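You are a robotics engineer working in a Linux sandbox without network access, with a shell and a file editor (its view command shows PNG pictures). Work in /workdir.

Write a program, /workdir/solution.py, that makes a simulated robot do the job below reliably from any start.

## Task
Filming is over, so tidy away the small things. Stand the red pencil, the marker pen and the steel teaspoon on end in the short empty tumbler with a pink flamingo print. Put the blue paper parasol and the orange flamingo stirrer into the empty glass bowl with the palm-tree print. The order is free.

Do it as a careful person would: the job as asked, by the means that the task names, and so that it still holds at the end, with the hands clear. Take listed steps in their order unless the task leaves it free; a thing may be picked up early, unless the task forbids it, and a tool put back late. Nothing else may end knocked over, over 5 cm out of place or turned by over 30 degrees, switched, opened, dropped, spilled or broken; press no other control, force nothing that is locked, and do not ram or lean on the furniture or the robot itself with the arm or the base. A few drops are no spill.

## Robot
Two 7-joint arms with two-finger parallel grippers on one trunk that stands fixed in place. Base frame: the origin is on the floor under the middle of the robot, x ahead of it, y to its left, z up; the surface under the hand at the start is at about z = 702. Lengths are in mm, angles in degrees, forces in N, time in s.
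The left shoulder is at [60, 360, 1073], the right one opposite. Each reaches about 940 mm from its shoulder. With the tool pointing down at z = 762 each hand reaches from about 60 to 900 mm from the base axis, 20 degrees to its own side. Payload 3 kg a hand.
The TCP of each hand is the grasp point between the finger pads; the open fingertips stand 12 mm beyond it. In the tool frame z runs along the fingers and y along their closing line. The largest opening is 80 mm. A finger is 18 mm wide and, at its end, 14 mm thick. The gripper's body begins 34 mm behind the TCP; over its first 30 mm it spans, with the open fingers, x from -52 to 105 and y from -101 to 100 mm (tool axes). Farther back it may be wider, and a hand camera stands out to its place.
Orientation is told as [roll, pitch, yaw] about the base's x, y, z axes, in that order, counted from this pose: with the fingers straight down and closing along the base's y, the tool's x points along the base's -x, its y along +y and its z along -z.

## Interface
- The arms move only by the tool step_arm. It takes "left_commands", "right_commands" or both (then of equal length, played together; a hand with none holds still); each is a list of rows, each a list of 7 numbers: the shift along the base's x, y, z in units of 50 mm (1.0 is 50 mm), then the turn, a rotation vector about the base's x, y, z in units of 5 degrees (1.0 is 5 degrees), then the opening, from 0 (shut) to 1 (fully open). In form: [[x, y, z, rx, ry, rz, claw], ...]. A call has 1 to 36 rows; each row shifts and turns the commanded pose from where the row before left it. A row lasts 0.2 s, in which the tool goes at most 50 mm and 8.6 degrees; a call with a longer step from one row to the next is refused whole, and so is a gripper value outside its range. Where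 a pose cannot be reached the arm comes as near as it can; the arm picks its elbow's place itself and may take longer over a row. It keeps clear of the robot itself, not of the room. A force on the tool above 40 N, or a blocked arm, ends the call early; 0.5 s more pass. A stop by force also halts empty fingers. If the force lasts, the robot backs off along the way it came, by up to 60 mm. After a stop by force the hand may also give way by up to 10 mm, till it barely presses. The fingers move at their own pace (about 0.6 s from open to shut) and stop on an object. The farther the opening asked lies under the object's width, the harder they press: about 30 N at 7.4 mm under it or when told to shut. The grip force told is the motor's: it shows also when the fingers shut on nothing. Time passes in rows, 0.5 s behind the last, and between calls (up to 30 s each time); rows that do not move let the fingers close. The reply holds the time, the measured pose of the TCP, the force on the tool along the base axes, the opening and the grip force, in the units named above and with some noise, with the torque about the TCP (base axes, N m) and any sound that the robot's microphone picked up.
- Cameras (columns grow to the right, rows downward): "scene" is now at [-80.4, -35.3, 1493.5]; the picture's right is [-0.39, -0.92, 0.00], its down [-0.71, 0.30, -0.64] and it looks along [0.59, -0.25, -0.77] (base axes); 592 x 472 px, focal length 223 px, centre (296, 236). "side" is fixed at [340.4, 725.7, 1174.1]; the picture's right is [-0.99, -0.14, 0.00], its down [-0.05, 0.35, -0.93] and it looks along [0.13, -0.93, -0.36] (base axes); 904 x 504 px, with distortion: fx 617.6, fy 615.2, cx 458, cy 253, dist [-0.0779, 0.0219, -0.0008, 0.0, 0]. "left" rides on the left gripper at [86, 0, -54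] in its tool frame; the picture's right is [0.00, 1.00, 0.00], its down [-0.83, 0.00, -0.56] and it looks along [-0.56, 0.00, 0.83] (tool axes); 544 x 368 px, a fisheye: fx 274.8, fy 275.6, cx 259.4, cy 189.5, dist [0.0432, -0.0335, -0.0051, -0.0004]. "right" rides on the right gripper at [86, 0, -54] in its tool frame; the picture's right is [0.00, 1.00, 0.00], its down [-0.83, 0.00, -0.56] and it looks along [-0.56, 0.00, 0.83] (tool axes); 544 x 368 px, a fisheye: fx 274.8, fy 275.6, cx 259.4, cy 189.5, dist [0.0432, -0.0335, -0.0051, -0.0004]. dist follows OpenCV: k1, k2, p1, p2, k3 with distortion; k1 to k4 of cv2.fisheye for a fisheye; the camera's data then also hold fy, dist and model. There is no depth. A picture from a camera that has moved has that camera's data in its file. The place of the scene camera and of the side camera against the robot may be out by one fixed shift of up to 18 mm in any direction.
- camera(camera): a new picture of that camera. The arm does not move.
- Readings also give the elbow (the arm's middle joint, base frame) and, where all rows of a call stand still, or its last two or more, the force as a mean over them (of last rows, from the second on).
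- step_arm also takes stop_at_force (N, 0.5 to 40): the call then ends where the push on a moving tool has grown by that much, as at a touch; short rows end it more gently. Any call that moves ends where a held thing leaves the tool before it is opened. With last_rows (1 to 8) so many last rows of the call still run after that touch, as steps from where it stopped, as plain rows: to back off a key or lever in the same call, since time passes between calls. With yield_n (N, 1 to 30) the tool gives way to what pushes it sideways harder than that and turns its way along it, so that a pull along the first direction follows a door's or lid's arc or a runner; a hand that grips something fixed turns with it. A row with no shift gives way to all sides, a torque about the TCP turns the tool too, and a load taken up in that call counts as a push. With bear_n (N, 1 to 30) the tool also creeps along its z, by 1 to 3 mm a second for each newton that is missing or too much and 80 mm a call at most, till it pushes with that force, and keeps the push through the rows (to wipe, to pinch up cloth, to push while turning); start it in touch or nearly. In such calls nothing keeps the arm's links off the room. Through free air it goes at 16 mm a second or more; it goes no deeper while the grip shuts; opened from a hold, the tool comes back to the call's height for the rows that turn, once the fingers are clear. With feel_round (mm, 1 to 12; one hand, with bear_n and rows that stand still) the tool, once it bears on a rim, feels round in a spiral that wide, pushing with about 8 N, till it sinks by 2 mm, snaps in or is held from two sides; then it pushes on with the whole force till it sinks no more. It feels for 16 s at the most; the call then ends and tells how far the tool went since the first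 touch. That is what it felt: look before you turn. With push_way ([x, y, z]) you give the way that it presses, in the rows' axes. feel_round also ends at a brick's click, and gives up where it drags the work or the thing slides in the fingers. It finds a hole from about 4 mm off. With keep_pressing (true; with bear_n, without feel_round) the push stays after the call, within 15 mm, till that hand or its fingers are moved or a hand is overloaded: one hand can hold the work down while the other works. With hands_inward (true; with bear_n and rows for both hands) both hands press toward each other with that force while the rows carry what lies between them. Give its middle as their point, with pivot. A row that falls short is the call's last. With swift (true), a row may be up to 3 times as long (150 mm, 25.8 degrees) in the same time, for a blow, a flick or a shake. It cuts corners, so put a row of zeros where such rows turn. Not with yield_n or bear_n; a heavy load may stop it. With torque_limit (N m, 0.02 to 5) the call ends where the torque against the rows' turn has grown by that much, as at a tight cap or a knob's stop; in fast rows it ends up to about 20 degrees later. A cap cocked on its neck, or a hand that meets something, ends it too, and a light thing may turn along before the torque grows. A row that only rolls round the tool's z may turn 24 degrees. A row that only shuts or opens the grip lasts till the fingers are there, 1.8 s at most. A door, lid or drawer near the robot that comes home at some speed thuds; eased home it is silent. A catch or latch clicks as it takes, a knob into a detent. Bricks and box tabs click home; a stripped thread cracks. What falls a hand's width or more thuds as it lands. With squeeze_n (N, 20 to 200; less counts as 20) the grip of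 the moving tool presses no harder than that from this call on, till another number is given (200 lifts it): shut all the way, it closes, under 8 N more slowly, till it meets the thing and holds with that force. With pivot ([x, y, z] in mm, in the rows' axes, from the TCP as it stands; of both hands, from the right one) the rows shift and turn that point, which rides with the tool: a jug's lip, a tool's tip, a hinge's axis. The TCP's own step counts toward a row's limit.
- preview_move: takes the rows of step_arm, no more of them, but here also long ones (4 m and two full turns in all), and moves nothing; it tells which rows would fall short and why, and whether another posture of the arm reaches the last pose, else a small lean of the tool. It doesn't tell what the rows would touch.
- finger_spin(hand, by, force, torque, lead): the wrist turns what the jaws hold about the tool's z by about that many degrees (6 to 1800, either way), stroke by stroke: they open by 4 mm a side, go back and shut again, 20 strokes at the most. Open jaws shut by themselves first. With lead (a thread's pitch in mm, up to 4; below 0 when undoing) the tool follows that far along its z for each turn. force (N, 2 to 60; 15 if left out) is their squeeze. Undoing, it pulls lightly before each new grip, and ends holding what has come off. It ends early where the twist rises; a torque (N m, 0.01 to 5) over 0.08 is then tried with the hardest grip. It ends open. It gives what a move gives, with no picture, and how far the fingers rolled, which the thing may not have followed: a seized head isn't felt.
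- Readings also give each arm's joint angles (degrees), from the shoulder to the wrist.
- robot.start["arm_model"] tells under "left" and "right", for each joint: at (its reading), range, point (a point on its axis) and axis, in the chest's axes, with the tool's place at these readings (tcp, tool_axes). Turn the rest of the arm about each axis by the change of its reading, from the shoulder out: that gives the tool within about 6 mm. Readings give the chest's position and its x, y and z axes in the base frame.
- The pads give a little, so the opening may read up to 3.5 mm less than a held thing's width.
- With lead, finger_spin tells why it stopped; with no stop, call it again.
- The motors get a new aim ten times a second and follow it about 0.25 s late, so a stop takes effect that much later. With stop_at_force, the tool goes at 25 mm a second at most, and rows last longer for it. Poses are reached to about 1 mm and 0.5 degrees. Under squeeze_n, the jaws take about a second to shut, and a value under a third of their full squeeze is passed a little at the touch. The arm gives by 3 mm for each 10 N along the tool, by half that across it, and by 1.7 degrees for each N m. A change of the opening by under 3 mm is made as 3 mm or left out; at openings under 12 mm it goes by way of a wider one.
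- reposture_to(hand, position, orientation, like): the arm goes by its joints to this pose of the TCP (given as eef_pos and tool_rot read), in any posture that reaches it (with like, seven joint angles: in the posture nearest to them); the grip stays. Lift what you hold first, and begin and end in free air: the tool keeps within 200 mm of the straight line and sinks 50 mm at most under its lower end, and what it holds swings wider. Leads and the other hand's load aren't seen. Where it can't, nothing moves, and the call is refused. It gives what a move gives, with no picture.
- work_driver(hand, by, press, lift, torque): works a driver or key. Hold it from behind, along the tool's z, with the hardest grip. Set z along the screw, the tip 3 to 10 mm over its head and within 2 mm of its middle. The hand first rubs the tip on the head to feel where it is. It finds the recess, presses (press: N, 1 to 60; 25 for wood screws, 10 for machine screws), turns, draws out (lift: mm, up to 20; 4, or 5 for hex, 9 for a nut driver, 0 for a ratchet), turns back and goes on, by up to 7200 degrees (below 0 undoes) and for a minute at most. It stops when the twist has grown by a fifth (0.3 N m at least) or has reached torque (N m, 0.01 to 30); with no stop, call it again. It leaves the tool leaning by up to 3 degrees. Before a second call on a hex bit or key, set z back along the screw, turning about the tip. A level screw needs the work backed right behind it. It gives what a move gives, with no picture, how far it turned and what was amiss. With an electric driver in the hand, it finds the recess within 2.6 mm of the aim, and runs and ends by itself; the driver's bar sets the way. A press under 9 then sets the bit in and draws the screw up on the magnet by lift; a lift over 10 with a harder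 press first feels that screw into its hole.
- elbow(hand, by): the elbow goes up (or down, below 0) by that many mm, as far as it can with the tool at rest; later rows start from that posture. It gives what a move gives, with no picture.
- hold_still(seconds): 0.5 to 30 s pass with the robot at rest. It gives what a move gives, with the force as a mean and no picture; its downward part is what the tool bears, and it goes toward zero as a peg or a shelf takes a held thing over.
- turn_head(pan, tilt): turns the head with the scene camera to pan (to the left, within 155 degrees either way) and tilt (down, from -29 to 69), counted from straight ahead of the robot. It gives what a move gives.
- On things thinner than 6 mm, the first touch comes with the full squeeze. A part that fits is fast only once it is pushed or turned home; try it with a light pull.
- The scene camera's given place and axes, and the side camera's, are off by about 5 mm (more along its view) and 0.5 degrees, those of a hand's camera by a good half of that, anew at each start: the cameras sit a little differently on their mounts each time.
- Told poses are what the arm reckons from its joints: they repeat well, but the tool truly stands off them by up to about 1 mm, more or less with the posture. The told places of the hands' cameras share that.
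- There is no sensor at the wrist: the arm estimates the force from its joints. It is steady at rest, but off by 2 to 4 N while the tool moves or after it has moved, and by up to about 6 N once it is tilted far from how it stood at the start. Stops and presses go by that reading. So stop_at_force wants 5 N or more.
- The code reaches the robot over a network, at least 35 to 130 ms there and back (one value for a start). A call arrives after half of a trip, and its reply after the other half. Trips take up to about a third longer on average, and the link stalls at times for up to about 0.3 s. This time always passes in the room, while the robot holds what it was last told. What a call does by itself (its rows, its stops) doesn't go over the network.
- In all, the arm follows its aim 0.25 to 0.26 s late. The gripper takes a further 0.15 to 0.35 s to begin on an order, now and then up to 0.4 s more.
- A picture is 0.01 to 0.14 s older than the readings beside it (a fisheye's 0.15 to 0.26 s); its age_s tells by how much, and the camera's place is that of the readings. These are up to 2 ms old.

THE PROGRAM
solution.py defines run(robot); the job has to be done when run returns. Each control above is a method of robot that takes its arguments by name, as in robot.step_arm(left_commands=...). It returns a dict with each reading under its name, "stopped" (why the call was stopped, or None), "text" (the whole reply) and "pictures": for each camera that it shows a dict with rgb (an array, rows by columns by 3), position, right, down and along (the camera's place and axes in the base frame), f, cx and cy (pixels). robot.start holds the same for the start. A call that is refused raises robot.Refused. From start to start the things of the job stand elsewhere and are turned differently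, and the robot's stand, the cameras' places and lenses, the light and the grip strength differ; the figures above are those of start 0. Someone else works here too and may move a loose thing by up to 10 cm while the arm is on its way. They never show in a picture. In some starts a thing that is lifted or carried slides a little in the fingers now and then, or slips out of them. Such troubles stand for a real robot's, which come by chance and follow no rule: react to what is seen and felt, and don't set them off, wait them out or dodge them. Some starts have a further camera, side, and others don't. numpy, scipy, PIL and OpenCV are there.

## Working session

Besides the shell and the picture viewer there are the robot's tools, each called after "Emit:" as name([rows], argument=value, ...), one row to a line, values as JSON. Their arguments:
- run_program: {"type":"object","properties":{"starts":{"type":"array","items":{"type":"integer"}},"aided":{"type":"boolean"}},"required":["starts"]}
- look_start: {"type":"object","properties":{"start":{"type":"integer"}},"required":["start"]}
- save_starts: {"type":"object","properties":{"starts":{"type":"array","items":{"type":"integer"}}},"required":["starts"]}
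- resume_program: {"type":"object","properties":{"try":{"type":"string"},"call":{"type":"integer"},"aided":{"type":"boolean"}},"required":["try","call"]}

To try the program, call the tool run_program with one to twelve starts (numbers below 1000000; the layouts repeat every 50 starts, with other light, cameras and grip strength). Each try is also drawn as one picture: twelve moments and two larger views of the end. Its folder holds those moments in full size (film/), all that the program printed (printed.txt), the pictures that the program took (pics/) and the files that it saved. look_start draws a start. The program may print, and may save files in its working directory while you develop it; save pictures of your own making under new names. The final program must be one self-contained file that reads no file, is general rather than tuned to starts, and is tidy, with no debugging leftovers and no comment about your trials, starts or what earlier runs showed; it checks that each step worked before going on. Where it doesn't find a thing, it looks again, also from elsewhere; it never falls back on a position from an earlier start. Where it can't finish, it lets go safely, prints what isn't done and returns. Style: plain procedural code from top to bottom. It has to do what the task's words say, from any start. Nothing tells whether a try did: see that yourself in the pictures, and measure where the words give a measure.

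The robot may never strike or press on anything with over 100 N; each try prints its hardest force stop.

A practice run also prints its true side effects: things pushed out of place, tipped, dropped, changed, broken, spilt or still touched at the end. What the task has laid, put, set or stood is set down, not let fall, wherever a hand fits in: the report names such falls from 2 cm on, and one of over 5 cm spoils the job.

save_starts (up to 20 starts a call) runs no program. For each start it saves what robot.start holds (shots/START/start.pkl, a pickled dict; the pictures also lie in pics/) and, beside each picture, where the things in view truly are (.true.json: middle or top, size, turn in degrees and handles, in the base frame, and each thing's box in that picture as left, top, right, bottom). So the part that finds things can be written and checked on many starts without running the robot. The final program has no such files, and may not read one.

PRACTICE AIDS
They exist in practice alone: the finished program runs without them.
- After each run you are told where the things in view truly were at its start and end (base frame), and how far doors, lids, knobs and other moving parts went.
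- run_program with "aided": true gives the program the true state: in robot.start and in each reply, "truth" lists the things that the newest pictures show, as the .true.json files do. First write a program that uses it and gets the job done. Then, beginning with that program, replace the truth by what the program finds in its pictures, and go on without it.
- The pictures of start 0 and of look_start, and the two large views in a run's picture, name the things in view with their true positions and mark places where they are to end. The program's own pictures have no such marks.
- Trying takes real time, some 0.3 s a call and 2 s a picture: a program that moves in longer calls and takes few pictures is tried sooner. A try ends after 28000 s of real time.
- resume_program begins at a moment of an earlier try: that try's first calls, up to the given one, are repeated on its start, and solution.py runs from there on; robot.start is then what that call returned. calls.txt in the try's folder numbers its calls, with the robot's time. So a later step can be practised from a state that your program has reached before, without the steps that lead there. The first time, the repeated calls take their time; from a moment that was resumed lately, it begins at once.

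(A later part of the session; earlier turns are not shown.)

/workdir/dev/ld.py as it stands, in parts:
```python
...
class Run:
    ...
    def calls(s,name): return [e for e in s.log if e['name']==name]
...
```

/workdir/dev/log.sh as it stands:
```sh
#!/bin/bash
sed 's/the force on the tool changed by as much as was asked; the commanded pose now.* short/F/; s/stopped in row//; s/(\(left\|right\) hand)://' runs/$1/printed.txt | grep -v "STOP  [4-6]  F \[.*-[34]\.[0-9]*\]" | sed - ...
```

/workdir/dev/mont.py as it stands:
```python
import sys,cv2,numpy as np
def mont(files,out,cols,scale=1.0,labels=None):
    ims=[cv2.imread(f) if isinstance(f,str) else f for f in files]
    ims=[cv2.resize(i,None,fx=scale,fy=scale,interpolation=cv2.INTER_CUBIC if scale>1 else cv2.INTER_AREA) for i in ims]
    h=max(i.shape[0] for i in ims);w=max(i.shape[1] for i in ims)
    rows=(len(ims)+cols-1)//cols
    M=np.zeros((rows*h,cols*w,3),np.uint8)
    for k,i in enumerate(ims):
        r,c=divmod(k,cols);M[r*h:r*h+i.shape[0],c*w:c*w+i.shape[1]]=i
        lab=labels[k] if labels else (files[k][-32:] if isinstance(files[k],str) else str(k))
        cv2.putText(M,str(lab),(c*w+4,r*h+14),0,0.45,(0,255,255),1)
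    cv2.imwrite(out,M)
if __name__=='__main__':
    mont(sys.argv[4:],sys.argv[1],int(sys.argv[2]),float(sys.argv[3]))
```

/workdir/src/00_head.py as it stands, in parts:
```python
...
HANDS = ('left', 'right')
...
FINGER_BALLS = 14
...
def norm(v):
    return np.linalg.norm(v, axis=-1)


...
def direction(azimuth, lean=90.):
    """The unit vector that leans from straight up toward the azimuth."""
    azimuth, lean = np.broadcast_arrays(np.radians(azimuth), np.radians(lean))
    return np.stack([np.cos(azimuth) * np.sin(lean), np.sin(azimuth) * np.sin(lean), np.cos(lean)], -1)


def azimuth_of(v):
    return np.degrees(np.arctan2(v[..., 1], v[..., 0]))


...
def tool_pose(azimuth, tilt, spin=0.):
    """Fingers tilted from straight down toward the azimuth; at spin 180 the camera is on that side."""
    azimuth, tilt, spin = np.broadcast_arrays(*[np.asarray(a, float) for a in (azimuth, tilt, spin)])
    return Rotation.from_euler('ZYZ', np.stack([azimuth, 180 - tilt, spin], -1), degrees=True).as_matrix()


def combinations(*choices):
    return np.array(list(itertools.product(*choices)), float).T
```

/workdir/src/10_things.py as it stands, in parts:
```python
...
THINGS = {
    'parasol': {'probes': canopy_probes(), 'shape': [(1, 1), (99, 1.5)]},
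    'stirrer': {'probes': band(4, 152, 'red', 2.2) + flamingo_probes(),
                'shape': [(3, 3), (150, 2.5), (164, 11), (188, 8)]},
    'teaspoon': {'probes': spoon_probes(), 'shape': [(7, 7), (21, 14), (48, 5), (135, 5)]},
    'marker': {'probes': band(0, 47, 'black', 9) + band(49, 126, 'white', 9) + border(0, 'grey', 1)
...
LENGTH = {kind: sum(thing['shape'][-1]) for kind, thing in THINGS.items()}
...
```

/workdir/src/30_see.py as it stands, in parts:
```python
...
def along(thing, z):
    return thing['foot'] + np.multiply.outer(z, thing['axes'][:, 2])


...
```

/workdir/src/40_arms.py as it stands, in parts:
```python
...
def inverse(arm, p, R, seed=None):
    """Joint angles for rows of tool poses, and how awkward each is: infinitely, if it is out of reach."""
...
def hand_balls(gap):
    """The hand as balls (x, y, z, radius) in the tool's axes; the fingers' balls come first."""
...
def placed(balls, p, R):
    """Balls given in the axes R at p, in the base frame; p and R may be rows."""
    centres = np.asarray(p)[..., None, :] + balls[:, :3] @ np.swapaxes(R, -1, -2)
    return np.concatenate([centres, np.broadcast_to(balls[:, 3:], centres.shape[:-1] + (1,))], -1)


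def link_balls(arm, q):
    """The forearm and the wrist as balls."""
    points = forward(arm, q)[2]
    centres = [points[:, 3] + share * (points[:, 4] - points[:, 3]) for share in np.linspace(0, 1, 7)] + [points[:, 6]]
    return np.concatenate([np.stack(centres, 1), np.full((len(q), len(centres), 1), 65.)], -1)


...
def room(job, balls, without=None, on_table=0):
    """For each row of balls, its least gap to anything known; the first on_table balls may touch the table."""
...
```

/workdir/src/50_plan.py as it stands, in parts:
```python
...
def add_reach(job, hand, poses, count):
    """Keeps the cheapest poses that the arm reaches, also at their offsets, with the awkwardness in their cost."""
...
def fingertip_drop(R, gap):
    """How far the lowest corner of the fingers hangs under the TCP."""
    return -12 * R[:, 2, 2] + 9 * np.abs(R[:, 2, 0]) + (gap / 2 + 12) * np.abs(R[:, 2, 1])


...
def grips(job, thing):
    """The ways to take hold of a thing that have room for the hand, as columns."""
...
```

Emit:
run_program(starts=[4,5,3,9], aided=true)

```text
start 4: the program ran to its end; ended at 757 s after 230 calls; force stops 0; side effects: none; picture: runs/011_start4/film.png
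truly, at the start (base frame, mm): pencil middle [357.0, 171.0, 706.0], turned -171.0 degrees; flamingo tumbler middle [606.0, -111.0, 745.0], turned 13.0 degrees; marker pen middle [457.0, -12.0, 711.0], turned 36.0 degrees; teaspoon middle [889.0, 168.0, 709.0], turned 51.0 degrees; paper cocktail parasol middle [871.0, 19.0, 830.0], turned -85.0 degrees; medium palm-print bowl middle [625.0, -275.0, 742.0], turned -85.0 degrees; flamingo stirrer middle [888.0, 29.0, 808.0], turned -89.0 degrees; palm-print tumbler middle [470.0, -350.0, 745.0], turned -90.0 degrees; potted climbing plant middle [740.0, -470.0, 815.0], turned -90.0 degrees; big palm-print bowl middle [850.0, -206.0, 758.0], turned -90.0 degrees; spotted paper straw middle [892.0, 15.0, 825.0], turned -88.0 degrees; small nursery pot middle [545.0, -520.0, 744.0], turned -90.0 degrees; small flamingo bowl middle [330.0, -340.0, 738.0], turned -90.0 degrees; tall flamingo glass middle [879.0, 20.0, 782.0], turned -90.0 degrees; small palm-print bowl middle [310.0, -180.0, 738.0], turned -90.0 degrees
truly, at the end (base frame, mm): pencil middle [595.0, -137.0, 786.0], turned 101.0 degrees; flamingo tumbler middle [607.0, -111.0, 745.0], turned 13.0 degrees; marker pen middle [630.0, -105.0, 778.0], turned 74.0 degrees; teaspoon middle [605.0, -127.0, 767.0], turned 81.0 degrees; paper cocktail parasol middle [624.0, -277.0, 725.0], turned -139.0 degrees; medium palm-print bowl middle [625.0, -275.0, 742.0], turned -85.0 degrees; flamingo stirrer middle [597.0, -274.0, 769.0], turned 128.0 degrees; flour scoop middle [380.0, -570.0, 723.0], turned -90.0 degrees; small nursery pot middle [545.0, -520.0, 744.0], turned -90.0 degrees; wooden spoon middle [250.0, -570.0, 710.0], turned -90.0 degrees;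 small flamingo bowl middle [330.0, -340.0, 738.0], turned -90.0 degrees; palm-print tumbler middle [470.0, -350.0, 745.0], turned -90.0 degrees; potted tradescantia middle [316.0, -862.0, 863.0], turned -90.0 degrees; kitchen scale tare button middle [499.0, -780.0, 721.0], slid to -0.0 (shut 0.0, open 2.0)
truly, parts that move: kitchen scale tare button slides from 0 (shut) to 2 (open) mm: -0 at the start, -0 to -0 on the way, -0 at the end; left table drawer slides from 0 (shut) to 300 (open) mm: 0 at the start, 0 to 0 on the way, 0 at the end; pull-out reading board slides from 0 (shut) to 150 (open) mm: 150 at the start, 150 to 150 on the way, 150 at the end
 -0.9  0.3]
 398 place teaspoon cost 3.1 tilt 49 az -120 change 99
 408 hold teaspoon 0.44 [[14, 1, -5], [6, -1, 16]] gap 6.1
 418 lowered, short 1.4
 444 rec teaspoon tum 0.61 bow 0.72 tab 0.33 [ 597. -126.  770.] [-0.23 -0.57  0.79]
 468 rec marker tum 0.37 tab 0.93 [454. -11. 711.] [-0.84 -0.55  0.  ]
 468 PLAN marker right tumbler cost 1.27 total 4.05 z 20 tilt -25 flip -1 gap 38
 496 right STOP stopped in row 7 (right hand): the force on the tool changed by as much as was asked; the commanded pose now l short [-1.2 -0.5 -3.4]
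 498 grip marker 19.1 for 18.0 [1.3 0.3 0.5]
 501 place marker cost 2.8 tilt 50 az 143 change 99
 521 hold marker 0.49 [[1, -2, 0], [0, -2, 3]] gap 19.1
 521 right route lacks 24.2
 523 right route lacks 28.6
 524 right route lacks 25.9
 549 right STOP stopped in row 8 (right hand): the force on the tool changed by as much as was asked; the commanded pose now l short [-0.4 -0.6 -3.4]
 574 rec marker tum 0.29 tab 0.90 [459.   2. 711.] [-0.89 -0.46  0.  ]
 574 PLAN marker right tumbler cost 1.27 total 4.04 z 20 tilt -25 flip -1 gap 38
 604 right STOP stopped in row 7 (right hand): the force on the tool changed by as much as was asked; the commanded pose now l short [-2.   0.2 -3.5]
 606 grip marker 18.6 for 18.0 [ 1.9 -0.2  0.5]
 609 place marker cost 2.8 tilt 50 az 143 change 99
 622 hold marker 0.73 [[1, -2, 1], [0, -1, 3]] gap 18.6
 636 right STOP stopped in row 21 (right hand): the force on the tool changed by as much as was asked; the commanded pose now  short [-0.5  0.  -1.2]
 636 lowered, short 1.3
 661 rec marker tum 0.51 tab 0.18 [ 613. -103.  782.] [ 0.14 -0.22 -0.97]
 661 rec teaspoon tum 0.75 tab 0.31 [ 611. -120.  770.] [ 0.26 -0.51  0.82]
 678 rec pencil tab 0.79 [357. 172. 706.] [0.99 0.16 0.  ]
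 678 PLAN pencil left tumbler cost 0.913 total 4.71 z 138 tilt 25 flip 1 gap 27
 695 left STOP stopped in row 7 (left hand): the force on the tool changed by as much as was asked; the commanded pose now li short [-1.8  0.8 -3.3]
 697 grip pencil 6.4 for 7.4 [1.8 0.3 0.3]
 700 place pencil cost 3.8 tilt 44 az -33 change 99
 710 hold pencil 0.84 [[1, 0, 2], [2, 1, -1]] gap 6.4
 710 place pencil cost 3.7 tilt 43 az -31 change 8
 721 lowered, short 0.3
 721 track tumbler 0.13 [ 42.9 -53.1]
 747 rec pencil tum 0.86 bow 0.33 tab 0.23 [ 595. -135.  785.] [ 0.1  -0.5   0.86]
 747 rec marker tum 0.52 tab 0.21 [ 628. -102.  780.] [-0.1  -0.25 -0.96]
 747 rec teaspoon tum 0.91 tab 0.46 [597. -93. 774.] [-0.38  0.34  0.86]
All put away.

start 5: the program ran to its end; ended at 649 s after 209 calls; force stops 1, the hardest at 40 N; side effects: none; picture: runs/011_start5/film.png
truly, at the start (base frame, mm): pencil middle [386.0, 216.0, 706.0], turned 91.0 degrees; flamingo tumbler middle [526.0, 148.0, 745.0], turned -138.0 degrees; marker pen middle [300.0, 14.0, 711.0], turned 56.0 degrees; teaspoon middle [705.0, 174.0, 709.0], turned -129.0 degrees; paper cocktail parasol middle [871.0, 19.0, 830.0], turned -85.0 degrees; medium palm-print bowl middle [534.0, -187.0, 742.0], turned -10.0 degrees; flamingo stirrer middle [888.0, 29.0, 808.0], turned -89.0 degrees; palm-print tumbler middle [470.0, -350.0, 745.0], turned -90.0 degrees; small palm-print bowl middle [310.0, -180.0, 738.0], turned -90.0 degrees; small flamingo bowl middle [330.0, -340.0, 738.0], turned -90.0 degrees
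truly, at the end (base frame, mm): pencil middle [504.0, 165.0, 786.0], turned 168.0 degrees; flamingo tumbler middle [526.0, 148.0, 745.0], turned -138.0 degrees; marker pen middle [507.0, 147.0, 775.0], turned -129.0 degrees; teaspoon middle [514.0, 135.0, 768.0], turned 27.0 degrees; paper cocktail parasol middle [531.0, -181.0, 725.0], turned -51.0 degrees; medium palm-print bowl middle [534.0, -187.0, 742.0], turned -10.0 degrees; flamingo stirrer middle [504.0, -167.0, 758.0], turned 157.0 degrees; flour scoop middle [380.0, -570.0, 723.0], turned -90.0 degrees; small nursery pot middle [545.0, -520.0, 744.0], turned -90.0 degrees; wooden spoon middle [250.0, -570.0, 710.0], turned -90.0 degrees; small flamingo bowl middle [330.0, -340.0, 738.0], turned -90.0 degrees; palm-print tumbler middle [470.0, -350.0, 745.0], turned -90.0 degrees; potted tradescantia middle [316.0, -862.0, 863.0], turned -90.0 degrees; kitchen scale tare button middle [499.0, -780.0, 721.0], slid to -0.0 (shut 0.0, open 2.0)
truly, parts that move: kitchen scale tare button slides from 0 (shut) to 2 (open) mm: -0 at the start, -0 to -0 on the way, -0 at the end; left table drawer slides from 0 (shut) to 300 (open) mm: 0 at the start, 0 to 0 on the way, 0 at the end; pull-out reading board slides from 0 (shut) to 150 (open) mm: 150 at the start, 150 to 150 on the way, 150 at the end
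.4 -1.1 -2.6]
 355 grip teaspoon 6.2 for 7.0 [ 1.4  1.1 -0.4]
 358 place teaspoon cost 3.0 tilt 48 az -164 change 99
 373 hold teaspoon 0.58 [[0, -4, 2], [1, -1, 2]] gap 6.2
 384 lowered, short 1.6
 407 rec teaspoon tum 0.64 tab 0.35 [512. 143. 770.] [-0.57 -0.13  0.81]
 420 rec marker tab 0.94 [299.  14. 711.] [-0.57 -0.82  0.  ]
 420 PLAN marker left tumbler cost 2.2 total 4.59 z 20 tilt -25 flip -1 gap 38
 439 left STOP stopped in row 7 (left hand): the force on the tool passed its limit at 40 N (the readings are from after the  short [-0.2 -1.2 -2.9]
 441 grip marker 19.3 for 18.0 [ 0.  1. -0.]
 444 place marker cost 2.4 tilt 54 az -149 change 99
 460 hold marker 0.47 [[2, 0, -1], [1, -1, 2]] gap 19.0
 460 left route lacks 22.8
 462 left route lacks 18.3
 472 left STOP stopped in row 16 (left hand): the force on the tool changed by as much as was asked; the commanded pose now l short [ -0.1   0.6 -34.6]
 473 left STOP stopped in row 2 (left hand): the force on the tool changed by as much as was asked; the commanded pose now li short [  0.    0.6 -34.4]
 473 lowered, short 34.4
 478 hold marker 0.49 [[1, -1, -1], [0, -1, -1]] gap 19.0
 478 left route lacks 9.8
 489 left STOP stopped in row 16 (left hand): the force on the tool changed by as much as was asked; the commanded pose now l short [ -0.4   0.3 -34.4]
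 490 left STOP stopped in row 2 (left hand): the force on the tool changed by as much as was asked; the commanded pose now li short [ -0.4   0.2 -34.3]
 490 lowered, short 34.3
 495 hold marker 0.46 [[0, 1, 1], [0, 2, 2]] gap 19.0
 495 left route lacks 15.0
 508 lowered, short 1.2
 532 rec marker tum 0.61 tab 0.36 [511. 151. 774.] [ 0.38  0.32 -0.87]
 532 rec teaspoon tum 0.63 tab 0.43 [517. 138. 766.] [-0.57 -0.19  0.8 ]
 549 rec pencil tum 0.09 tab 0.93 [387. 216. 706.] [ 0.01 -1.    0.  ]
 549 PLAN pencil right tumbler cost 0.807 total 3.82 z 28 tilt -12 flip -1 gap 27
 579 pregrip 0.87 [-2.8 -4.   0. ]
 583 right STOP stopped in row 8 (right hand): the force on the tool changed by as much as was asked; the commanded pose now l short [ 0.3 -0.6 -3.4]
 585 grip pencil 5.3 for 7.4 [-0.3  0.7  0.7]
 588 place pencil cost 3.0 tilt 62 az 150 change 99
 600 hold pencil 0.88 [[5, 1, 2], [5, -1, 2]] gap 5.3
 611 lowered, short 1.3
 639 rec pencil tum 0.54 tab 0.26 [506. 166. 785.] [ 0.55 -0.11 -0.83]
 639 rec marker tum 0.43 tab 0.45 [505. 146. 780.] [ 0.24  0.33 -0.91]
 639 rec teaspoon tum 0.91 tab 0.31 [546. 159. 776.] [0.28 0.29 0.91]
All put away.

start 3: the program ran to its end; ended at 1090 s after 358 calls; force stops 0; side effects: none; picture: runs/011_start3/film.png
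truly, at the start (base frame, mm): pencil middle [515.0, 187.0, 706.0], turned -170.0 degrees; flamingo tumbler middle [698.0, 145.0, 745.0], turned 3.0 degrees; marker pen middle [271.0, -17.0, 711.0], turned -102.0 degrees; teaspoon middle [914.0, 151.0, 709.0], turned 53.0 degrees; paper cocktail parasol middle [871.0, 19.0, 830.0], turned -85.0 degrees; medium palm-print bowl middle [525.0, -174.0, 742.0], turned -166.0 degrees; flamingo stirrer middle [888.0, 29.0, 808.0], turned -89.0 degrees; palm-print tumbler middle [470.0, -350.0, 745.0], turned -90.0 degrees; small palm-print bowl middle [310.0, -180.0, 738.0], turned -90.0 degrees; small flamingo bowl middle [330.0, -340.0, 738.0], turned -90.0 degrees; potted climbing plant middle [740.0, -470.0, 815.0], turned -90.0 degrees; small nursery pot middle [545.0, -520.0, 744.0], turned -90.0 degrees; spotted paper straw middle [892.0, 15.0, 825.0], turned -88.0 degrees; big palm-print bowl middle [850.0, -206.0, 758.0], turned -90.0 degrees
truly, at the end (base frame, mm): pencil middle [707.0, 120.0, 784.0], turned -48.0 degrees; flamingo tumbler middle [698.0, 145.0, 745.0], turned 3.0 degrees; marker pen middle [702.0, 159.0, 773.0], turned -86.0 degrees; teaspoon middle [914.0, 151.0, 709.0], turned 53.0 degrees; paper cocktail parasol middle [522.0, -170.0, 725.0], turned 127.0 degrees; medium palm-print bowl middle [525.0, -174.0, 742.0], turned -166.0 degrees; flamingo stirrer middle [495.0, -154.0, 758.0], turned 152.0 degrees; flour scoop middle [380.0, -570.0, 723.0], turned -90.0 degrees; small nursery pot middle [545.0, -520.0, 744.0], turned -90.0 degrees; wooden spoon middle [250.0, -570.0, 710.0], turned -90.0 degrees; small flamingo bowl middle [330.0, -340.0, 738.0], turned -90.0 degrees; palm-print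 tumbler middle [470.0, -350.0, 745.0], turned -90.0 degrees; potted tradescantia middle [316.0, -862.0, 863.0], turned -90.0 degrees; kitchen scale tare button middle [499.0, -780.0, 721.0], slid to -0.0 (shut 0.0, open 2.0)
truly, parts that move: kitchen scale tare button slides from 0 (shut) to 2 (open) mm: -0 at the start, -0 to -0 on the way, -0 at the end; left table drawer slides from 0 (shut) to 300 (open) mm: 0 at the start, 0 to 0 on the way, 0 at the end; pull-out reading board slides from 0 (shut) to 150 (open) mm: 150 at the start, 150 to 150 on the way, 150 at the end
w 8 (right hand): the force on the tool changed by as much as was asked; the commanded pose now l short [ 0.4  0.  -3.3]
 528 grip pencil 5.8 for 7.4 [-0.4  0.1  0.8]
 532 place pencil cost 2.2 tilt 57 az -21 change 99
 544 hold pencil 0.63 [[-1, 2, 0], [-1, 2, 1]] gap 5.5
 554 lowered, short 0.4
 582 rec pencil tum 0.84 tab 0.43 [707. 121. 783.] [-0.39  0.42 -0.82]
 582 rec marker tum 0.53 tab 0.28 [708. 162. 773.] [-0.18  0.37  0.91]
 666 rec teaspoon tab 0.87 [914. 149. 709.] [-0.6 -0.8  0. ]
 666 PLAN teaspoon NONE
 677 rec teaspoon tab 0.86 [914. 149. 709.] [-0.59 -0.8   0.  ]
 677 PLAN teaspoon NONE
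 688 rec teaspoon tab 0.86 [914. 149. 709.] [-0.59 -0.81  0.  ]
 688 PLAN teaspoon NONE
 700 rec teaspoon tab 0.88 [915. 150. 709.] [-0.59 -0.8   0.  ]
 700 PLAN teaspoon NONE
 712 rec teaspoon tab 0.87 [914. 149. 709.] [-0.59 -0.8   0.  ]
 712 PLAN teaspoon NONE
 723 rec teaspoon tab 0.87 [915. 150. 709.] [-0.59 -0.81  0.  ]
 723 PLAN teaspoon NONE
 734 rec teaspoon tab 0.86 [914. 149. 709.] [-0.6 -0.8  0. ]
 734 PLAN teaspoon NONE
 746 rec teaspoon tab 0.87 [914. 149. 709.] [-0.6 -0.8  0. ]
 829 rec teaspoon tab 0.87 [915. 149. 709.] [-0.59 -0.81  0.  ]
 829 PLAN teaspoon NONE
 841 rec teaspoon tab 0.86 [914. 149. 709.] [-0.59 -0.81  0.  ]
 841 PLAN teaspoon NONE
 853 rec teaspoon tab 0.86 [914. 149. 709.] [-0.6 -0.8  0. ]
 853 PLAN teaspoon NONE
 864 rec teaspoon tab 0.86 [915. 149. 709.] [-0.6 -0.8  0. ]
 864 PLAN teaspoon NONE
 876 rec teaspoon tab 0.86 [914. 149. 709.] [-0.59 -0.81  0.  ]
 876 PLAN teaspoon NONE
 888 rec teaspoon tab 0.87 [914. 149. 709.] [-0.59 -0.8   0.  ]
 888 PLAN teaspoon NONE
 899 rec teaspoon tab 0.87 [915. 150. 709.] [-0.59 -0.8   0.  ]
 899 PLAN teaspoon NONE
 910 rec teaspoon tab 0.87 [914. 149. 709.] [-0.59 -0.81  0.  ]
 997 rec teaspoon tab 0.86 [914. 149. 709.] [-0.6 -0.8  0. ]
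 997 PLAN teaspoon NONE
1008 rec teaspoon tab 0.87 [914. 149. 709.] [-0.59 -0.8   0.  ]
1008 PLAN teaspoon NONE
1020 rec teaspoon tab 0.87 [914. 149. 709.] [-0.59 -0.8   0.  ]
1020 PLAN teaspoon NONE
1032 rec teaspoon tab 0.86 [914. 149. 709.] [-0.6 -0.8  0. ]
1032 PLAN teaspoon NONE
1043 rec teaspoon tab 0.87 [914. 149. 709.] [-0.59 -0.8   0.  ]
1043 PLAN teaspoon NONE
1055 rec teaspoon tab 0.87 [914. 149. 709.] [-0.6 -0.8  0. ]
1055 PLAN teaspoon NONE
1067 rec teaspoon tab 0.87 [915. 149. 709.] [-0.6 -0.8  0. ]
1067 PLAN teaspoon NONE
1079 rec teaspoon tab 0.86 [915. 150. 709.] [-0.6 -0.8  0. ]
Not done: the teaspoon is not seen in the tumbler

start 9: the program ran to its end; ended at 660 s after 215 calls; force stops 0; side effects: none; picture: runs/011_start9/film.png
truly, at the start (base frame, mm): pencil middle [539.0, 141.0, 706.0], turned -77.0 degrees; flamingo tumbler middle [752.0, 247.0, 745.0], turned -173.0 degrees; marker pen middle [555.0, -14.0, 711.0], turned -178.0 degrees; teaspoon middle [905.0, 294.0, 709.0], turned 145.0 degrees; paper cocktail parasol middle [871.0, 69.0, 830.0], turned -85.0 degrees; medium palm-print bowl middle [625.0, -225.0, 742.0], turned -85.0 degrees; flamingo stirrer middle [888.0, 79.0, 808.0], turned -89.0 degrees; palm-print tumbler middle [470.0, -300.0, 745.0], turned -90.0 degrees; small palm-print bowl middle [310.0, -130.0, 738.0], turned -90.0 degrees; small flamingo bowl middle [330.0, -290.0, 738.0], turned -90.0 degrees; potted climbing plant middle [740.0, -420.0, 815.0], turned -90.0 degrees; small nursery pot middle [545.0, -470.0, 744.0], turned -90.0 degrees; big palm-print bowl middle [850.0, -156.0, 758.0], turned -90.0 degrees; left table drawer middle [405.0, -43.0, 597.0], slid to 0.0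 (shut 0.0, open 300.0)
truly, at the end (base frame, mm): pencil middle [728.0, 232.0, 786.0], turned -124.0 degrees; flamingo tumbler middle [752.0, 247.0, 745.0], turned -173.0 degrees; marker pen middle [776.0, 250.0, 778.0], turned -132.0 degrees; teaspoon middle [756.0, 232.0, 768.0], turned 97.0 degrees; paper cocktail parasol middle [614.0, -226.0, 736.0], turned -116.0 degrees; medium palm-print bowl middle [625.0, -225.0, 742.0], turned -85.0 degrees; flamingo stirrer middle [602.0, -197.0, 759.0], turned 132.0 degrees; flour scoop middle [380.0, -520.0, 723.0], turned -90.0 degrees; small nursery pot middle [545.0, -470.0, 744.0], turned -90.0 degrees; wooden spoon middle [250.0, -520.0, 710.0], turned -90.0 degrees; potted tradescantia middle [316.0, -812.0, 863.0], turned -90.0 degrees; kitchen scale tare button middle [499.0, -730.0, 721.0], slid to -0.0 (shut 0.0, open 2.0); kitchen scale middle [585.0, -675.0, 711.0], turned -90.0 degrees; palm-print tumbler middle [470.0, -300.0, 745.0], turned -90.0 degrees; small flamingo bowl middle [330.0, -290.0, 738.0], turned -90.0 degrees
truly, parts that move: left table drawer slides from 0 (shut) to 300 (open) mm: 0 at the start, 0 to 0 on the way, 0 at the end; kitchen scale tare button slides from 0 (shut) to 2 (open) mm: -0 at the start, -0 to -0 on the way, -0 at the end; pull-out reading board slides from 0 (shut) to 150 (open) mm: 150 at the start, 150 to 150 on the way, 150 at the end
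 290. 709.] [ 0.82 -0.57  0.  ]
 365 rec teaspoon tab 0.64 [910. 291. 709.] [ 0.84 -0.55  0.  ]
 365 PLAN teaspoon left table cost 3.56 total 10.6 z 22 tilt -12 flip 1 gap 59
 371 pregrip 0.61 [-1.3  2.3  0. ]
 375 left STOP stopped in row 7 (left hand): the force on the tool changed by as much as was asked; the commanded pose now li short [ 0.5  0.1 -3.9]
 377 grip teaspoon 28.3 for 29.0 [-0.3  0.6  0.9]
 406 rec teaspoon tab 0.84 [385.  86. 709.] [-0.98  0.18  0.  ]
 406 PLAN teaspoon left tumbler cost 2.11 total 7.2 z 90 tilt 12 flip 1 gap 27
 424 pregrip 0.83 [-5.8 -0.3  0. ]
 428 left STOP stopped in row 7 (left hand): the force on the tool changed by as much as was asked; the commanded pose now li short [ 0.8  0.2 -3.8]
 430 grip teaspoon 6.3 for 7.0 [-0.8 -0.3  0.7]
 433 place teaspoon cost 5.1 tilt 62 az -105 change 99
 446 hold teaspoon 0.61 [[-3, -2, -4], [-5, 1, 2]] gap 6.0
 455 lowered, short 1.2
 479 rec teaspoon tum 0.48 tab 0.41 [754. 234. 767.] [-0.01 -0.59  0.81]
 492 rec marker tab 0.93 [557. -14. 711.] [1.   0.05 0.  ]
 492 PLAN marker left tumbler cost 1.04 total 3.59 z 118 tilt 25 flip 1 gap 38
 511 left STOP stopped in row 7 (left hand): the force on the tool changed by as much as was asked; the commanded pose now li short [-0.9  0.3 -3.5]
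 513 grip marker 15.8 for 18.0 [1.1 0.5 0.5]
 516 place marker cost 2.6 tilt 54 az -105 change 99
 530 hold marker 0.63 [[13, 1, -8], [11, 1, -4]] gap 15.8
 539 lowered, short 0.7
 566 rec marker tum 0.64 tab 0.35 [759. 229. 780.] [-0.1  -0.29  0.95]
 566 rec teaspoon tum 0.80 tab 0.32 [769. 221. 781.] [0.4  0.08 0.91]
 578 rec pencil tab 0.70 [539. 140. 706.] [-0.25  0.97  0.  ]
 578 PLAN pencil left tumbler cost 0.635 total 3.37 z 28 tilt -12 flip -1 gap 27
 595 left STOP stopped in row 7 (left hand): the force on the tool changed by as much as was asked; the commanded pose now li short [-0.7  1.1 -3.5]
 597 grip pencil 5.8 for 7.4 [-0.1 -1.7  0.9]
 600 place pencil cost 2.7 tilt 61 az -119 change 99
 614 hold pencil 0.81 [[-3, 3, 4], [-3, 2, 5]] gap 5.2
 614 place pencil cost 2.6 tilt 64 az -111 change 8
 624 left STOP stopped in row 21 (left hand): the force on the tool changed by as much as was asked; the commanded pose now l short [-0.9  0.1 -5.1]
 624 lowered, short 5.1
 646 rec pencil tum 0.66 tab 0.12 [730. 230. 786.] [ 0.31  0.46 -0.83]
 646 rec marker tum 0.47 tab 0.35 [776. 250. 783.] [0.15 0.14 0.98]
 646 rec teaspoon tum 0.61 tab 0.59 [757. 233. 770.] [ 0.06 -0.59  0.81]
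All put away.
```

```bash
cd /workdir && bash dev/log.sh 011_start4 1 45; echo; bash dev/log.sh 011_start5 1 30; echo;  bash dev/log.sh 011_start9 1 36; echo; bash dev/log.sh 011_start3 1 34
```

```text
  60 rec parasol tab 0.78 [870.  19. 830.] [-0.43 -0.07  0.9 ]
  60 glass [878.9  20.1 861.4  31. ]
  60 rec straw gla 0.86 [892.  14. 824.] [0.27 0.03 0.96]
  60 rec stirrer tum 0.01 bow 0.00 gla 0.51 tab 0.50 [890.  29. 807.] [0.01 0.27 0.96]
  60 rec marker tum 0.18 bow 0.30 tab 0.92 [454. -12. 711.] [-0.83 -0.56  0.  ]
  60 rec pencil tum 0.03 bow 0.05 tab 0.93 [356. 170. 706.] [0.99 0.16 0.  ]
  60 rec teaspoon tum 0.27 bow 0.49 tab 0.85 [889. 167. 709.] [-0.63 -0.77  0.  ]
 115 track glass 0.17 [ 2.7 -1. ]
 115 rec parasol gla 0.70 [870.  18. 830.] [-0.44 -0.05  0.9 ]
 115 rec straw gla 0.83 [894.  16. 826.] [0.25 0.01 0.97]
 115 PLAN parasol left bowl cost 3.4 total 6.44 z 106 tilt 90 flip -1 gap 16
 134 pregrip 0.59 [-2.6 -1.3  0. ]
 140 grip parasol 2.3 for 2.5 [ 0.2 -0.5 -0.2]
 143 place parasol cost 3.0 tilt 35 az -44 change 99
 153 hold parasol 0.63 [[-6, 0, -1], [2, 0, 0]] gap 2.0
 162 lowered, short 1.0
 195 rec parasol bow 0.55 [ 627. -279.  732.] [-0.75  0.61  0.26]
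 227 rec stirrer gla 0.69 tab 0.03 [890.  29. 808.] [-0.03  0.24  0.97]
 227 rec straw gla 0.82 [890.  15. 827.] [0.27 0.02 0.96]
 227 PLAN stirrer left bowl cost 3.95 total 5.52 z 177 tilt 35 flip 1 gap 40
 237 pregrip 0.39 [-1.5  1.6  0. ]
 242 grip stirrer 3.5 for 20.0 [-1.1  0.6 -0.6]
 246 place stirrer cost 1.6 tilt 0 az 165 change 99
 258 hold stirrer 0.37 [[-7, 1, 3], [-5, 0, 0]] gap 3.5
 267 lowered, short 0.3
 302 rec stirrer tum 0.02 bow 0.47 tab 0.13 [ 594. -274.  769.] [-0.89  0.33  0.3 ]
 302 rec parasol bow 0.51 [ 624. -280.  730.] [-0.7   0.65  0.29]
 319 rec teaspoon tab 0.86 [888. 166. 709.] [-0.64 -0.77  0.  ]
 319 PLAN teaspoon left tumbler cost 4.9 total 9.01 z 90 tilt 12 flip -1 gap 35
 333 pregrip 0.04 [ 4.7 -0.3  0. ]
 342 rec teaspoon tab 0.89 [830. 221. 709.] [-0.75 -0.66  0.  ]
 342 PLAN teaspoon left tumbler cost 2.22 total 4.31 z 100 tilt 25 flip 1 gap 28
 361 left STOP  7  F [ 1.7  1.9 -3.2]
 363 grip teaspoon 6.7 for 7.5 [-1.4 -1.6  0.3]
 366 place teaspoon cost 2.1 tilt 43 az -135 change 99
 368 left STOP  1  the held thing left the tool; the commanded pose is now the measured one short [-196.  -307.2  116.9]
 368 LOST teaspoon [790. 183. 819.]
 375 rec teaspoon tab 0.88 [778. 167. 709.] [-0.67 -0.74  0.  ]
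 375 PLAN teaspoon left tumbler cost 1.22 total 4.38 z 90 tilt 25 flip 1 gap 27
 393 left STOP  8  F [ 0.   0.8 -3.2]
 395 grip teaspoon 6.1 for 7.0 [ 0.2 -0.9  0.3]
 398 place teaspoon cost 3.1 tilt 49 az -120 change 99
 408 hold teaspoon 0.44 [[14, 1, -5], [6, -1, 16]] gap 6.1
 418 lowered, short 1.4
 444 rec teaspoon tum 0.61 bow 0.72 tab 0.33 [ 597. -126.  770.] [-0.23 -0.57  0.79]

  61 rec parasol tab 0.71 [871.  19. 829.] [-0.44 -0.03  0.9 ]
  61 glass [880.9  20.  861.3  31. ]
  61 rec straw gla 0.92 [895.  18. 829.] [ 0.28 -0.    0.96]
  61 rec stirrer tum 0.03 bow 0.01 gla 0.59 tab 0.49 [895.  32. 813.] [-0.07  0.24  0.97]
  61 rec marker tum 0.15 bow 0.28 tab 0.91 [297.  11. 711.] [-0.57 -0.82  0.  ]
  61 rec pencil tum 0.06 bow 0.04 tab 0.78 [386. 216. 706.] [ 0.02 -1.    0.  ]
  61 rec teaspoon tum 0.23 bow 0.39 tab 0.86 [707. 175. 709.] [0.62 0.78 0.  ]
 118 track glass 0.16 [-2.4 -0.5]
 118 rec parasol gla 0.63 [871.  20. 829.] [-0.43 -0.04  0.9 ]
 118 rec straw gla 0.94 [892.  17. 826.] [0.29 0.02 0.96]
 118 PLAN parasol NONE
 134 track glass 0.15 [1.2 3.1]
 134 rec parasol gla 0.62 [872.  20. 830.] [-0.45 -0.04  0.89]
 134 rec straw gla 0.94 [892.  17. 826.] [0.28 0.01 0.96]
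 134 PLAN parasol left bowl cost 4.55 total 7.55 z 106 tilt 90 flip -1 gap 16
 152 grip parasol 2.8 for 2.5 [-0.5  0.1  0.9]
 155 place parasol cost 3.0 tilt 34 az -135 change 99
 166 hold parasol 0.43 [[0, 4, 2], [-3, 1, 3]] gap 2.8
 175 lowered, short 1.0
 202 rec parasol tab 0.19 [ 559. -128.  706.] [-0.45 -0.85  0.28]
 208 rec parasol bow 0.33 [ 533. -184.  726.] [0.61 0.7  0.38]
 239 rec stirrer gla 0.68 tab 0.06 [890.  27. 810.] [0.   0.27 0.96]
 239 rec straw gla 0.73 [891.  15. 829.] [0.29 0.03 0.96]
 239 PLAN stirrer left bowl cost 4.34 total 5.24 z 177 tilt 35 flip 1 gap 40
 254 grip stirrer 3.6 for 20.0 [-0.2 -0.4 -0.4]
 258 place stirrer cost 0.9 tilt 0 az -29 change 99
 272 hold stirrer 0.55 [[2, 1, 5], [2, 1, 5]] gap 3.4
 282 lowered, short 1.2
 311 rec stirrer bow 0.48 tab 0.09 [ 502. -168.  759.] [-0.74  0.45  0.5 ]
 311 rec parasol bow 0.45 [ 530. -183.  726.] [0.65 0.68 0.35]

  58 rec parasol tab 0.67 [870.  67. 830.] [-0.44 -0.05  0.9 ]
  58 glass [879.5  68.7 864.3  29. ]
  58 rec straw gla 0.86 [890.  64. 827.] [0.29 0.   0.96]
  58 rec stirrer tum 0.02 bow 0.06 gla 0.63 tab 0.53 [895.  79. 810.] [-0.08  0.23  0.97]
  58 rec marker tum 0.17 bow 0.27 tab 0.91 [558. -16. 711.] [1.   0.01 0.  ]
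  58 rec pencil tum 0.04 bow 0.04 tab 0.94 [541. 140. 706.] [-0.23  0.97  0.  ]
  58 rec teaspoon tum 0.30 bow 0.45 tab 0.69 [908. 291. 709.] [ 0.81 -0.59  0.  ]
 112 rec parasol gla 0.58 [873.  65. 830.] [-0.47 -0.02  0.88]
 112 rec straw gla 0.73 [890.  63. 827.] [0.31 0.02 0.95]
 112 PLAN parasol NONE
 131 rec parasol gla 0.50 [870.  64. 828.] [-0.43  0.02  0.9 ]
 131 rec straw gla 0.57 [890.  62. 824.] [0.3  0.05 0.95]
 131 PLAN parasol NONE
 150 track glass 0.18 [ 2.5 -0.5]
 150 rec parasol gla 0.51 [871.  67. 831.] [-0.45 -0.05  0.89]
 150 rec straw gla 0.78 [891.  65. 823.] [0.28 0.02 0.96]
 150 PLAN parasol left bowl cost 3.63 total 6.69 z 106 tilt 90 flip -1 gap 16
 169 grip parasol 1.9 for 2.5 [-0.3  0.3  1.1]
 172 place parasol cost 3.1 tilt 35 az -44 change 99
 182 hold parasol 0.73 [[1, 1, 1], [1, 1, 1]] gap 1.9
 190 left STOP  15  the held thing left the tool; the commanded pose is now the measured one short [ -0.7   0.1 -28.9]
 192 lowered, short 0.6
 192 LOST parasol [ 602. -202.  800.]
 220 rec parasol bow 0.47 [ 617. -234.  729.] [-0.7   0.64  0.31]
 251 rec stirrer gla 0.57 tab 0.14 [892.  82. 807.] [-0.01  0.17  0.99]
 251 rec straw gla 0.51 [876.  51. 823.] [ 0.19 -0.07  0.98]
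 251 PLAN stirrer left bowl cost 4.52 total 5.94 z 177 tilt 25 flip -1 gap 40
 274 grip stirrer 3.8 for 20.0 [-0.4 -0.6 -0.1]
 278 place stirrer cost 1.5 tilt 10 az 134 change 99
 292 hold stirrer 0.56 [[-1, 1, -3], [-1, 2, -3]] gap 3.6
 301 lowered, short 0.9
 329 rec stirrer bow 0.66 tab 0.12 [ 600. -195.  761.] [-0.62  0.59  0.52]
 329 rec parasol bow 0.22 [ 594. -189.  704.] [ 0.2  -0.58  0.79]
 353 rec teaspoon tab 0.44 [907. 290. 709.] [ 0.82 -0.57  0.  ]
 365 rec teaspoon tab 0.64 [910. 291. 709.] [ 0.84 -0.55  0.  ]
 365 PLAN teaspoon left table cost 3.56 total 10.6 z 22 tilt -12 flip 1 gap 59

  60 rec parasol tab 0.79 [870.  19. 830.] [-0.43 -0.06  0.9 ]
  60 glass [879.4  20.2 863.4  31. ]
  60 rec straw gla 0.87 [892.  16. 824.] [0.28 0.01 0.96]
  60 rec stirrer tum 0.04 bow 0.01 gla 0.69 tab 0.51 [891.  30. 808.] [-0.    0.26  0.97]
  60 rec marker tum 0.19 bow 0.29 tab 0.94 [272. -19. 711.] [0.23 0.97 0.  ]
  60 rec pencil tum 0.03 bow 0.04 tab 0.93 [516. 186. 706.] [0.99 0.17 0.  ]
  60 rec teaspoon tum 0.28 bow 0.37 tab 0.85 [915. 150. 709.] [-0.59 -0.8   0.  ]
 115 track glass 0.19 [ 2.4 -0.7]
 115 rec parasol gla 0.73 [871.  19. 831.] [-0.44 -0.05  0.9 ]
 115 rec straw gla 0.88 [894.  15. 827.] [0.26 0.01 0.96]
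 115 PLAN parasol left bowl cost 3.87 total 6.86 z 106 tilt 90 flip 1 gap 16
 132 pregrip 0.64 [-1.4 -0.6  0. ]
 138 grip parasol 2.3 for 2.5 [-0.4  0.1  0.7]
 141 place parasol cost 3.0 tilt 34 az -135 change 99
 154 hold parasol 0.60 [[-5, 1, 1], [2, 0, 2]] gap 2.0
 163 lowered, short 1.3
 186 rec parasol bow 0.48 [ 519. -170.  728.] [0.7  0.66 0.28]
 215 rec stirrer gla 0.79 tab 0.09 [889.  30. 811.] [-0.03  0.22  0.97]
 215 rec straw gla 0.90 [897.  17. 827.] [0.22 0.01 0.98]
 215 PLAN stirrer left bowl cost 3.62 total 4.55 z 177 tilt 25 flip 1 gap 40
 226 pregrip 0.5 [ 0.5 -0.7  0. ]
 232 grip stirrer 3.8 for 20.0 [-0.   0.4  0.5]
 236 place stirrer cost 1.0 tilt 10 az 150 change 99
 249 hold stirrer 0.70 [[0, 0, 0], [0, 1, 0]] gap 3.8
 259 lowered, short 0.7
 284 rec stirrer bow 0.70 tab 0.43 [ 495. -153.  760.] [-0.76  0.42  0.5 ]
 284 rec parasol bow 0.67 [ 522. -170.  726.] [0.67 0.66 0.35]
 302 rec teaspoon tab 0.87 [914. 149. 709.] [-0.59 -0.8   0.  ]
 302 PLAN teaspoon NONE
 314 rec teaspoon tab 0.87 [914. 149. 709.] [-0.6 -0.8  0. ]
 314 PLAN teaspoon NONE
 327 rec teaspoon tab 0.87 [914. 149. 709.] [-0.6 -0.8  0. ]
 327 PLAN teaspoon NONE
 339 rec teaspoon tab 0.87 [915. 150. 709.] [-0.59 -0.81  0.  ]
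```

View /workdir/runs/011_start5/film.png

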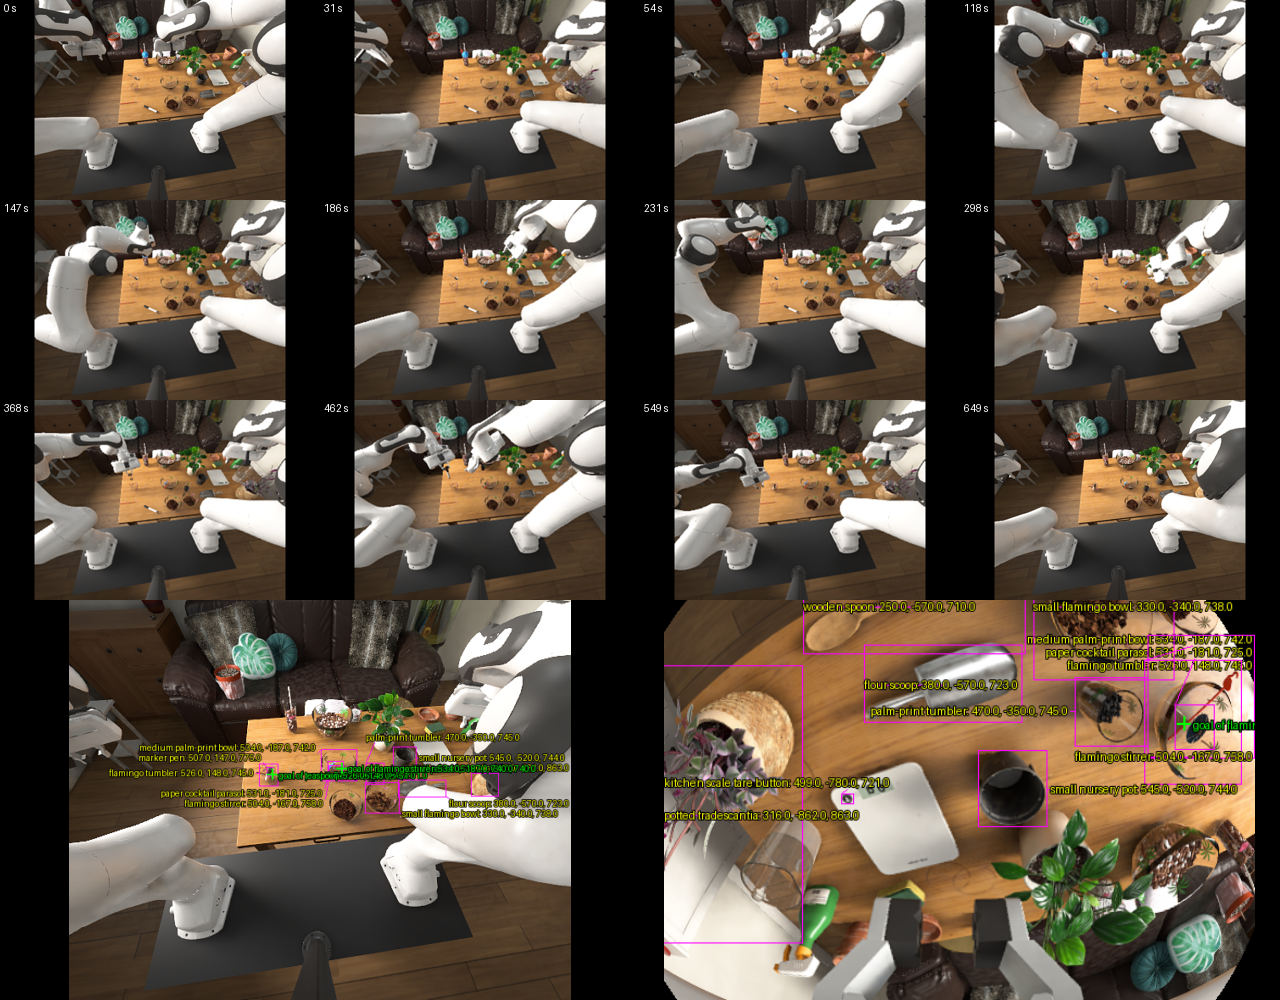

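```bash
cd /workdir && grep -n "43[5-9]\.\|44[01]\." runs/011_start5/calls.txt | cut -c1-420 | head; cat > dev/t_k.py <<'E'
import sys;sys.path.insert(0,'dev')
from ld import *
import copy
r=Run('011_start3')
e=[e for e in r.calls('plan_move') if e['args'][0]['kind']=='teaspoon'][0]
job,thing=e['job'],e['args'][0];kind='teaspoon'
print(job['rims']['glass'],job['things'].keys(),thing['foot'],len(job['leaves']))
hand='left';arm=job['arms'][hand]
print(arm['point'],arm['range'],arm['tcp'])
z, beyond, turn, tilt, spin = combinations(np.linspace(8, LENGTH[kind] - 8, 9), (12, 6, 0), range(-45, 46, 15),(0, 15, 25, 35, 45,55), (0,90,-90, 180))
outward = azimuth_of(along(thing, z) - job['arms'][hand]['point'][0])
R, radius = tool_pose(outward + turn, tilt, spin), np.interp(z, *np.array(THINGS[kind]['shape']).T)
p = along(thing, z) + direction(outward + turn) * (beyond * (radius + 7) / 12)[:, None]
p[:, 2] = job['table'] + fingertip_drop(R, 0)
stroke = -90 * direction(outward + turn / 2)
gaps = np.min([room(job, placed(hand_balls(0), p + share * stroke, R), kind, FINGER_BALLS) for share in (0, 0.3, 0.6, 1)], 0)
q,aw=inverse(arm,p,R)
for t in (0,15,25,35,45,55):
  for s in (0,90,-90,180):
    m=(tilt==t)&(spin==s);print(t,s,(gaps[m]>3).sum(),np.isfinite(aw[m]).sum(),((gaps>3)&np.isfinite(aw)&m).sum(),gaps[m&np.isfinite(aw)].max(initial=-99).round(1),norm((p-207*R[:,:,2])[m]-arm['point'][1]).min().round())
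ok=(gaps>3)&np.isfinite(aw);print(room(job,link_balls(arm,q[ok])), q[ok])
E
python3 dev/t_k.py
```

```text
135:135 435.4 s step_arm
136:136 435.6 s camera
137:137 437.1 s step_arm
138:138 439.2 s step_arm
139:139 441.3 s step_arm
[879.3   20.37 863.39  31.  ] dict_keys(['marker', 'pencil', 'straw', 'stirrer', 'parasol', 'teaspoon']) [955.84 205.24 709.  ] 98
[[  59.97  359.99 1072.8 ]
 [  59.97  359.99 1072.8 ]
 [  94.47  356.68 1386.9 ]
 [ 176.27  349.86 1377.8 ]
 [ 533.46  320.29 1217.3 ]
 [ 533.46  320.29 1217.3 ]
 [ 621.26  313.08 1110.3 ]] [[-164.  164.]
 [ -99.   99.]
 [-164.  164.]
 [   6.  174.]
 [-164.  164.]
 [ -33.  179.]
 [-209.  119.]] [ 621.26  313.08 1010.3 ]
0 0 90 0 0 -99.0 871.0
0 90 106 0 0 -99.0 871.0
0 -90 89 0 0 -99.0 871.0
0 180 94 0 0 -99.0 871.0
15 0 88 0 0 -99.0 820.0
15 90 103 0 0 -99.0 820.0
15 -90 83 0 0 -99.0 820.0
15 180 98 0 0 -99.0 820.0
25 0 80 0 0 -99.0 789.0
25 90 100 0 0 -99.0 789.0
25 -90 79 0 0 -99.0 789.0
25 180 81 0 0 -99.0 789.0
35 0 0 13 0 -18.9 762.0
35 90 0 16 0 -9.1 762.0
35 -90 0 15 0 -12.3 762.0
35 180 51 12 0 -18.9 762.0
45 0 0 30 0 -26.8 742.0
45 90 0 31 0 -25.7 741.0
45 -90 0 31 0 -25.7 741.0
45 180 42 29 0 -25.4 742.0
55 0 0 17 0 -45.2 728.0
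55 90 0 21 0 -42.0 728.0
55 -90 0 22 0 -42.0 728.0
55 180 0 19 0 -23.3 728.0
[] []
```

```bash
cd /workdir && cat > dev/t_k2.py <<'E'
import sys;sys.path.insert(0,'dev')
from ld import *
import copy
for d in ('011_start3','011_start4','011_start5','011_start9'):
  r=Run(d)
  for e in r.calls('plan_move'):
    job,thing=e['job'],e['args'][0];kind=thing['kind']
    if kind not in('parasol','stirrer'): continue
    _t=tightness;tightness=lambda g,l=2.,s=9.: _t(g,-50,s)*0+(0 if l!=5 or s!=6 else -g/100)
    f=grips(job,thing);tightness=_t
    out=[]
    for hand in HANDS:
        g=add_reach(job,hand,f,2500)
        if not len(g['cost']): continue
        parts={}
        for name,j in (('glass',{**job,'things':{}}),*[(k,{**job,'rims':{},'things':{k:job['things'][k]}}) for k in ('straw','stirrer') if k!=kind and k in job['things']]):
            parts[name]=np.array([np.min([room(j,placed(hand_balls(g['gap'][i]*o),g['p'][i:i+1]+b*g['before'][i],g['R'][i:i+1]),kind,14) for o,b in((1,.5),(1,0),(.6,0),(.2,0))]) for i in range(min(300,len(g['cost'])))])
        m=np.min(list(parts.values()),0)
        for i in np.argsort(-m)[:1].tolist()+[int(np.argmax(m>3))]: out.append('%s z%d t%d c%.1f '%(hand[0],g['z'][i],g['tilt'][i],g['cost'][i])+' '.join('%s %.1f'%(k[:4],v[i]) for k,v in parts.items()))
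    print(d[-2:],kind[:4],e['out'] is not None,' | '.join(out[:2]), '; glass',job['rims']['glass'].round())
E
python3 dev/t_k2.py
```

```text
t3 para True l z106 t90 c4.1 glas 6.5 stra 16.7 stir 23.1 | l z106 t90 c3.9 glas 6.3 stra 43.3 stir 26.4 ; glass [882.  19. 863.  31.]
t3 stir True l z177 t25 c3.7 glas 12.8 stra 21.3 | l z177 t25 c3.6 glas 12.6 stra 23.1 ; glass [879.  20. 863.  31.]
t4 para True l z106 t90 c3.4 glas 7.2 stra 43.0 stir 27.0 | l z106 t90 c3.4 glas 7.2 stra 43.0 stir 27.0 ; glass [882.  19. 861.  31.]
t4 stir True l z177 t25 c3.9 glas 11.9 stra 22.5 | l z177 t25 c3.9 glas 11.9 stra 22.5 ; glass [879.  20. 861.  31.]
t5 para False  ; glass [879.  20. 861.  31.]
t5 para True l z106 t82 c5.1 glas 5.8 stra 8.3 stir 25.2 | l z106 t90 c4.5 glas 5.1 stra 25.2 stir 27.1 ; glass [880.  23. 861.  31.]
t5 stir True l z177 t25 c5.6 glas 12.2 stra 21.6 | l z177 t35 c4.3 glas 11.7 stra 21.7 ; glass [881.  22. 861.  31.]
t9 para False  ; glass [880.  66. 864.  29.]
t9 para False  ; glass [880.  69. 864.  29.]
t9 para True l z106 t90 c3.8 glas 7.0 stra 21.0 stir 20.3 | l z106 t90 c3.6 glas 6.8 stra 36.8 stir 19.7 ; glass [882.  68. 864.  29.]
t9 stir True l z177 t25 c7.8 glas 8.3 stra 14.7 | l z177 t25 c4.5 glas 8.2 stra 28.6 ; glass [877.  69. 864.  29.]
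```

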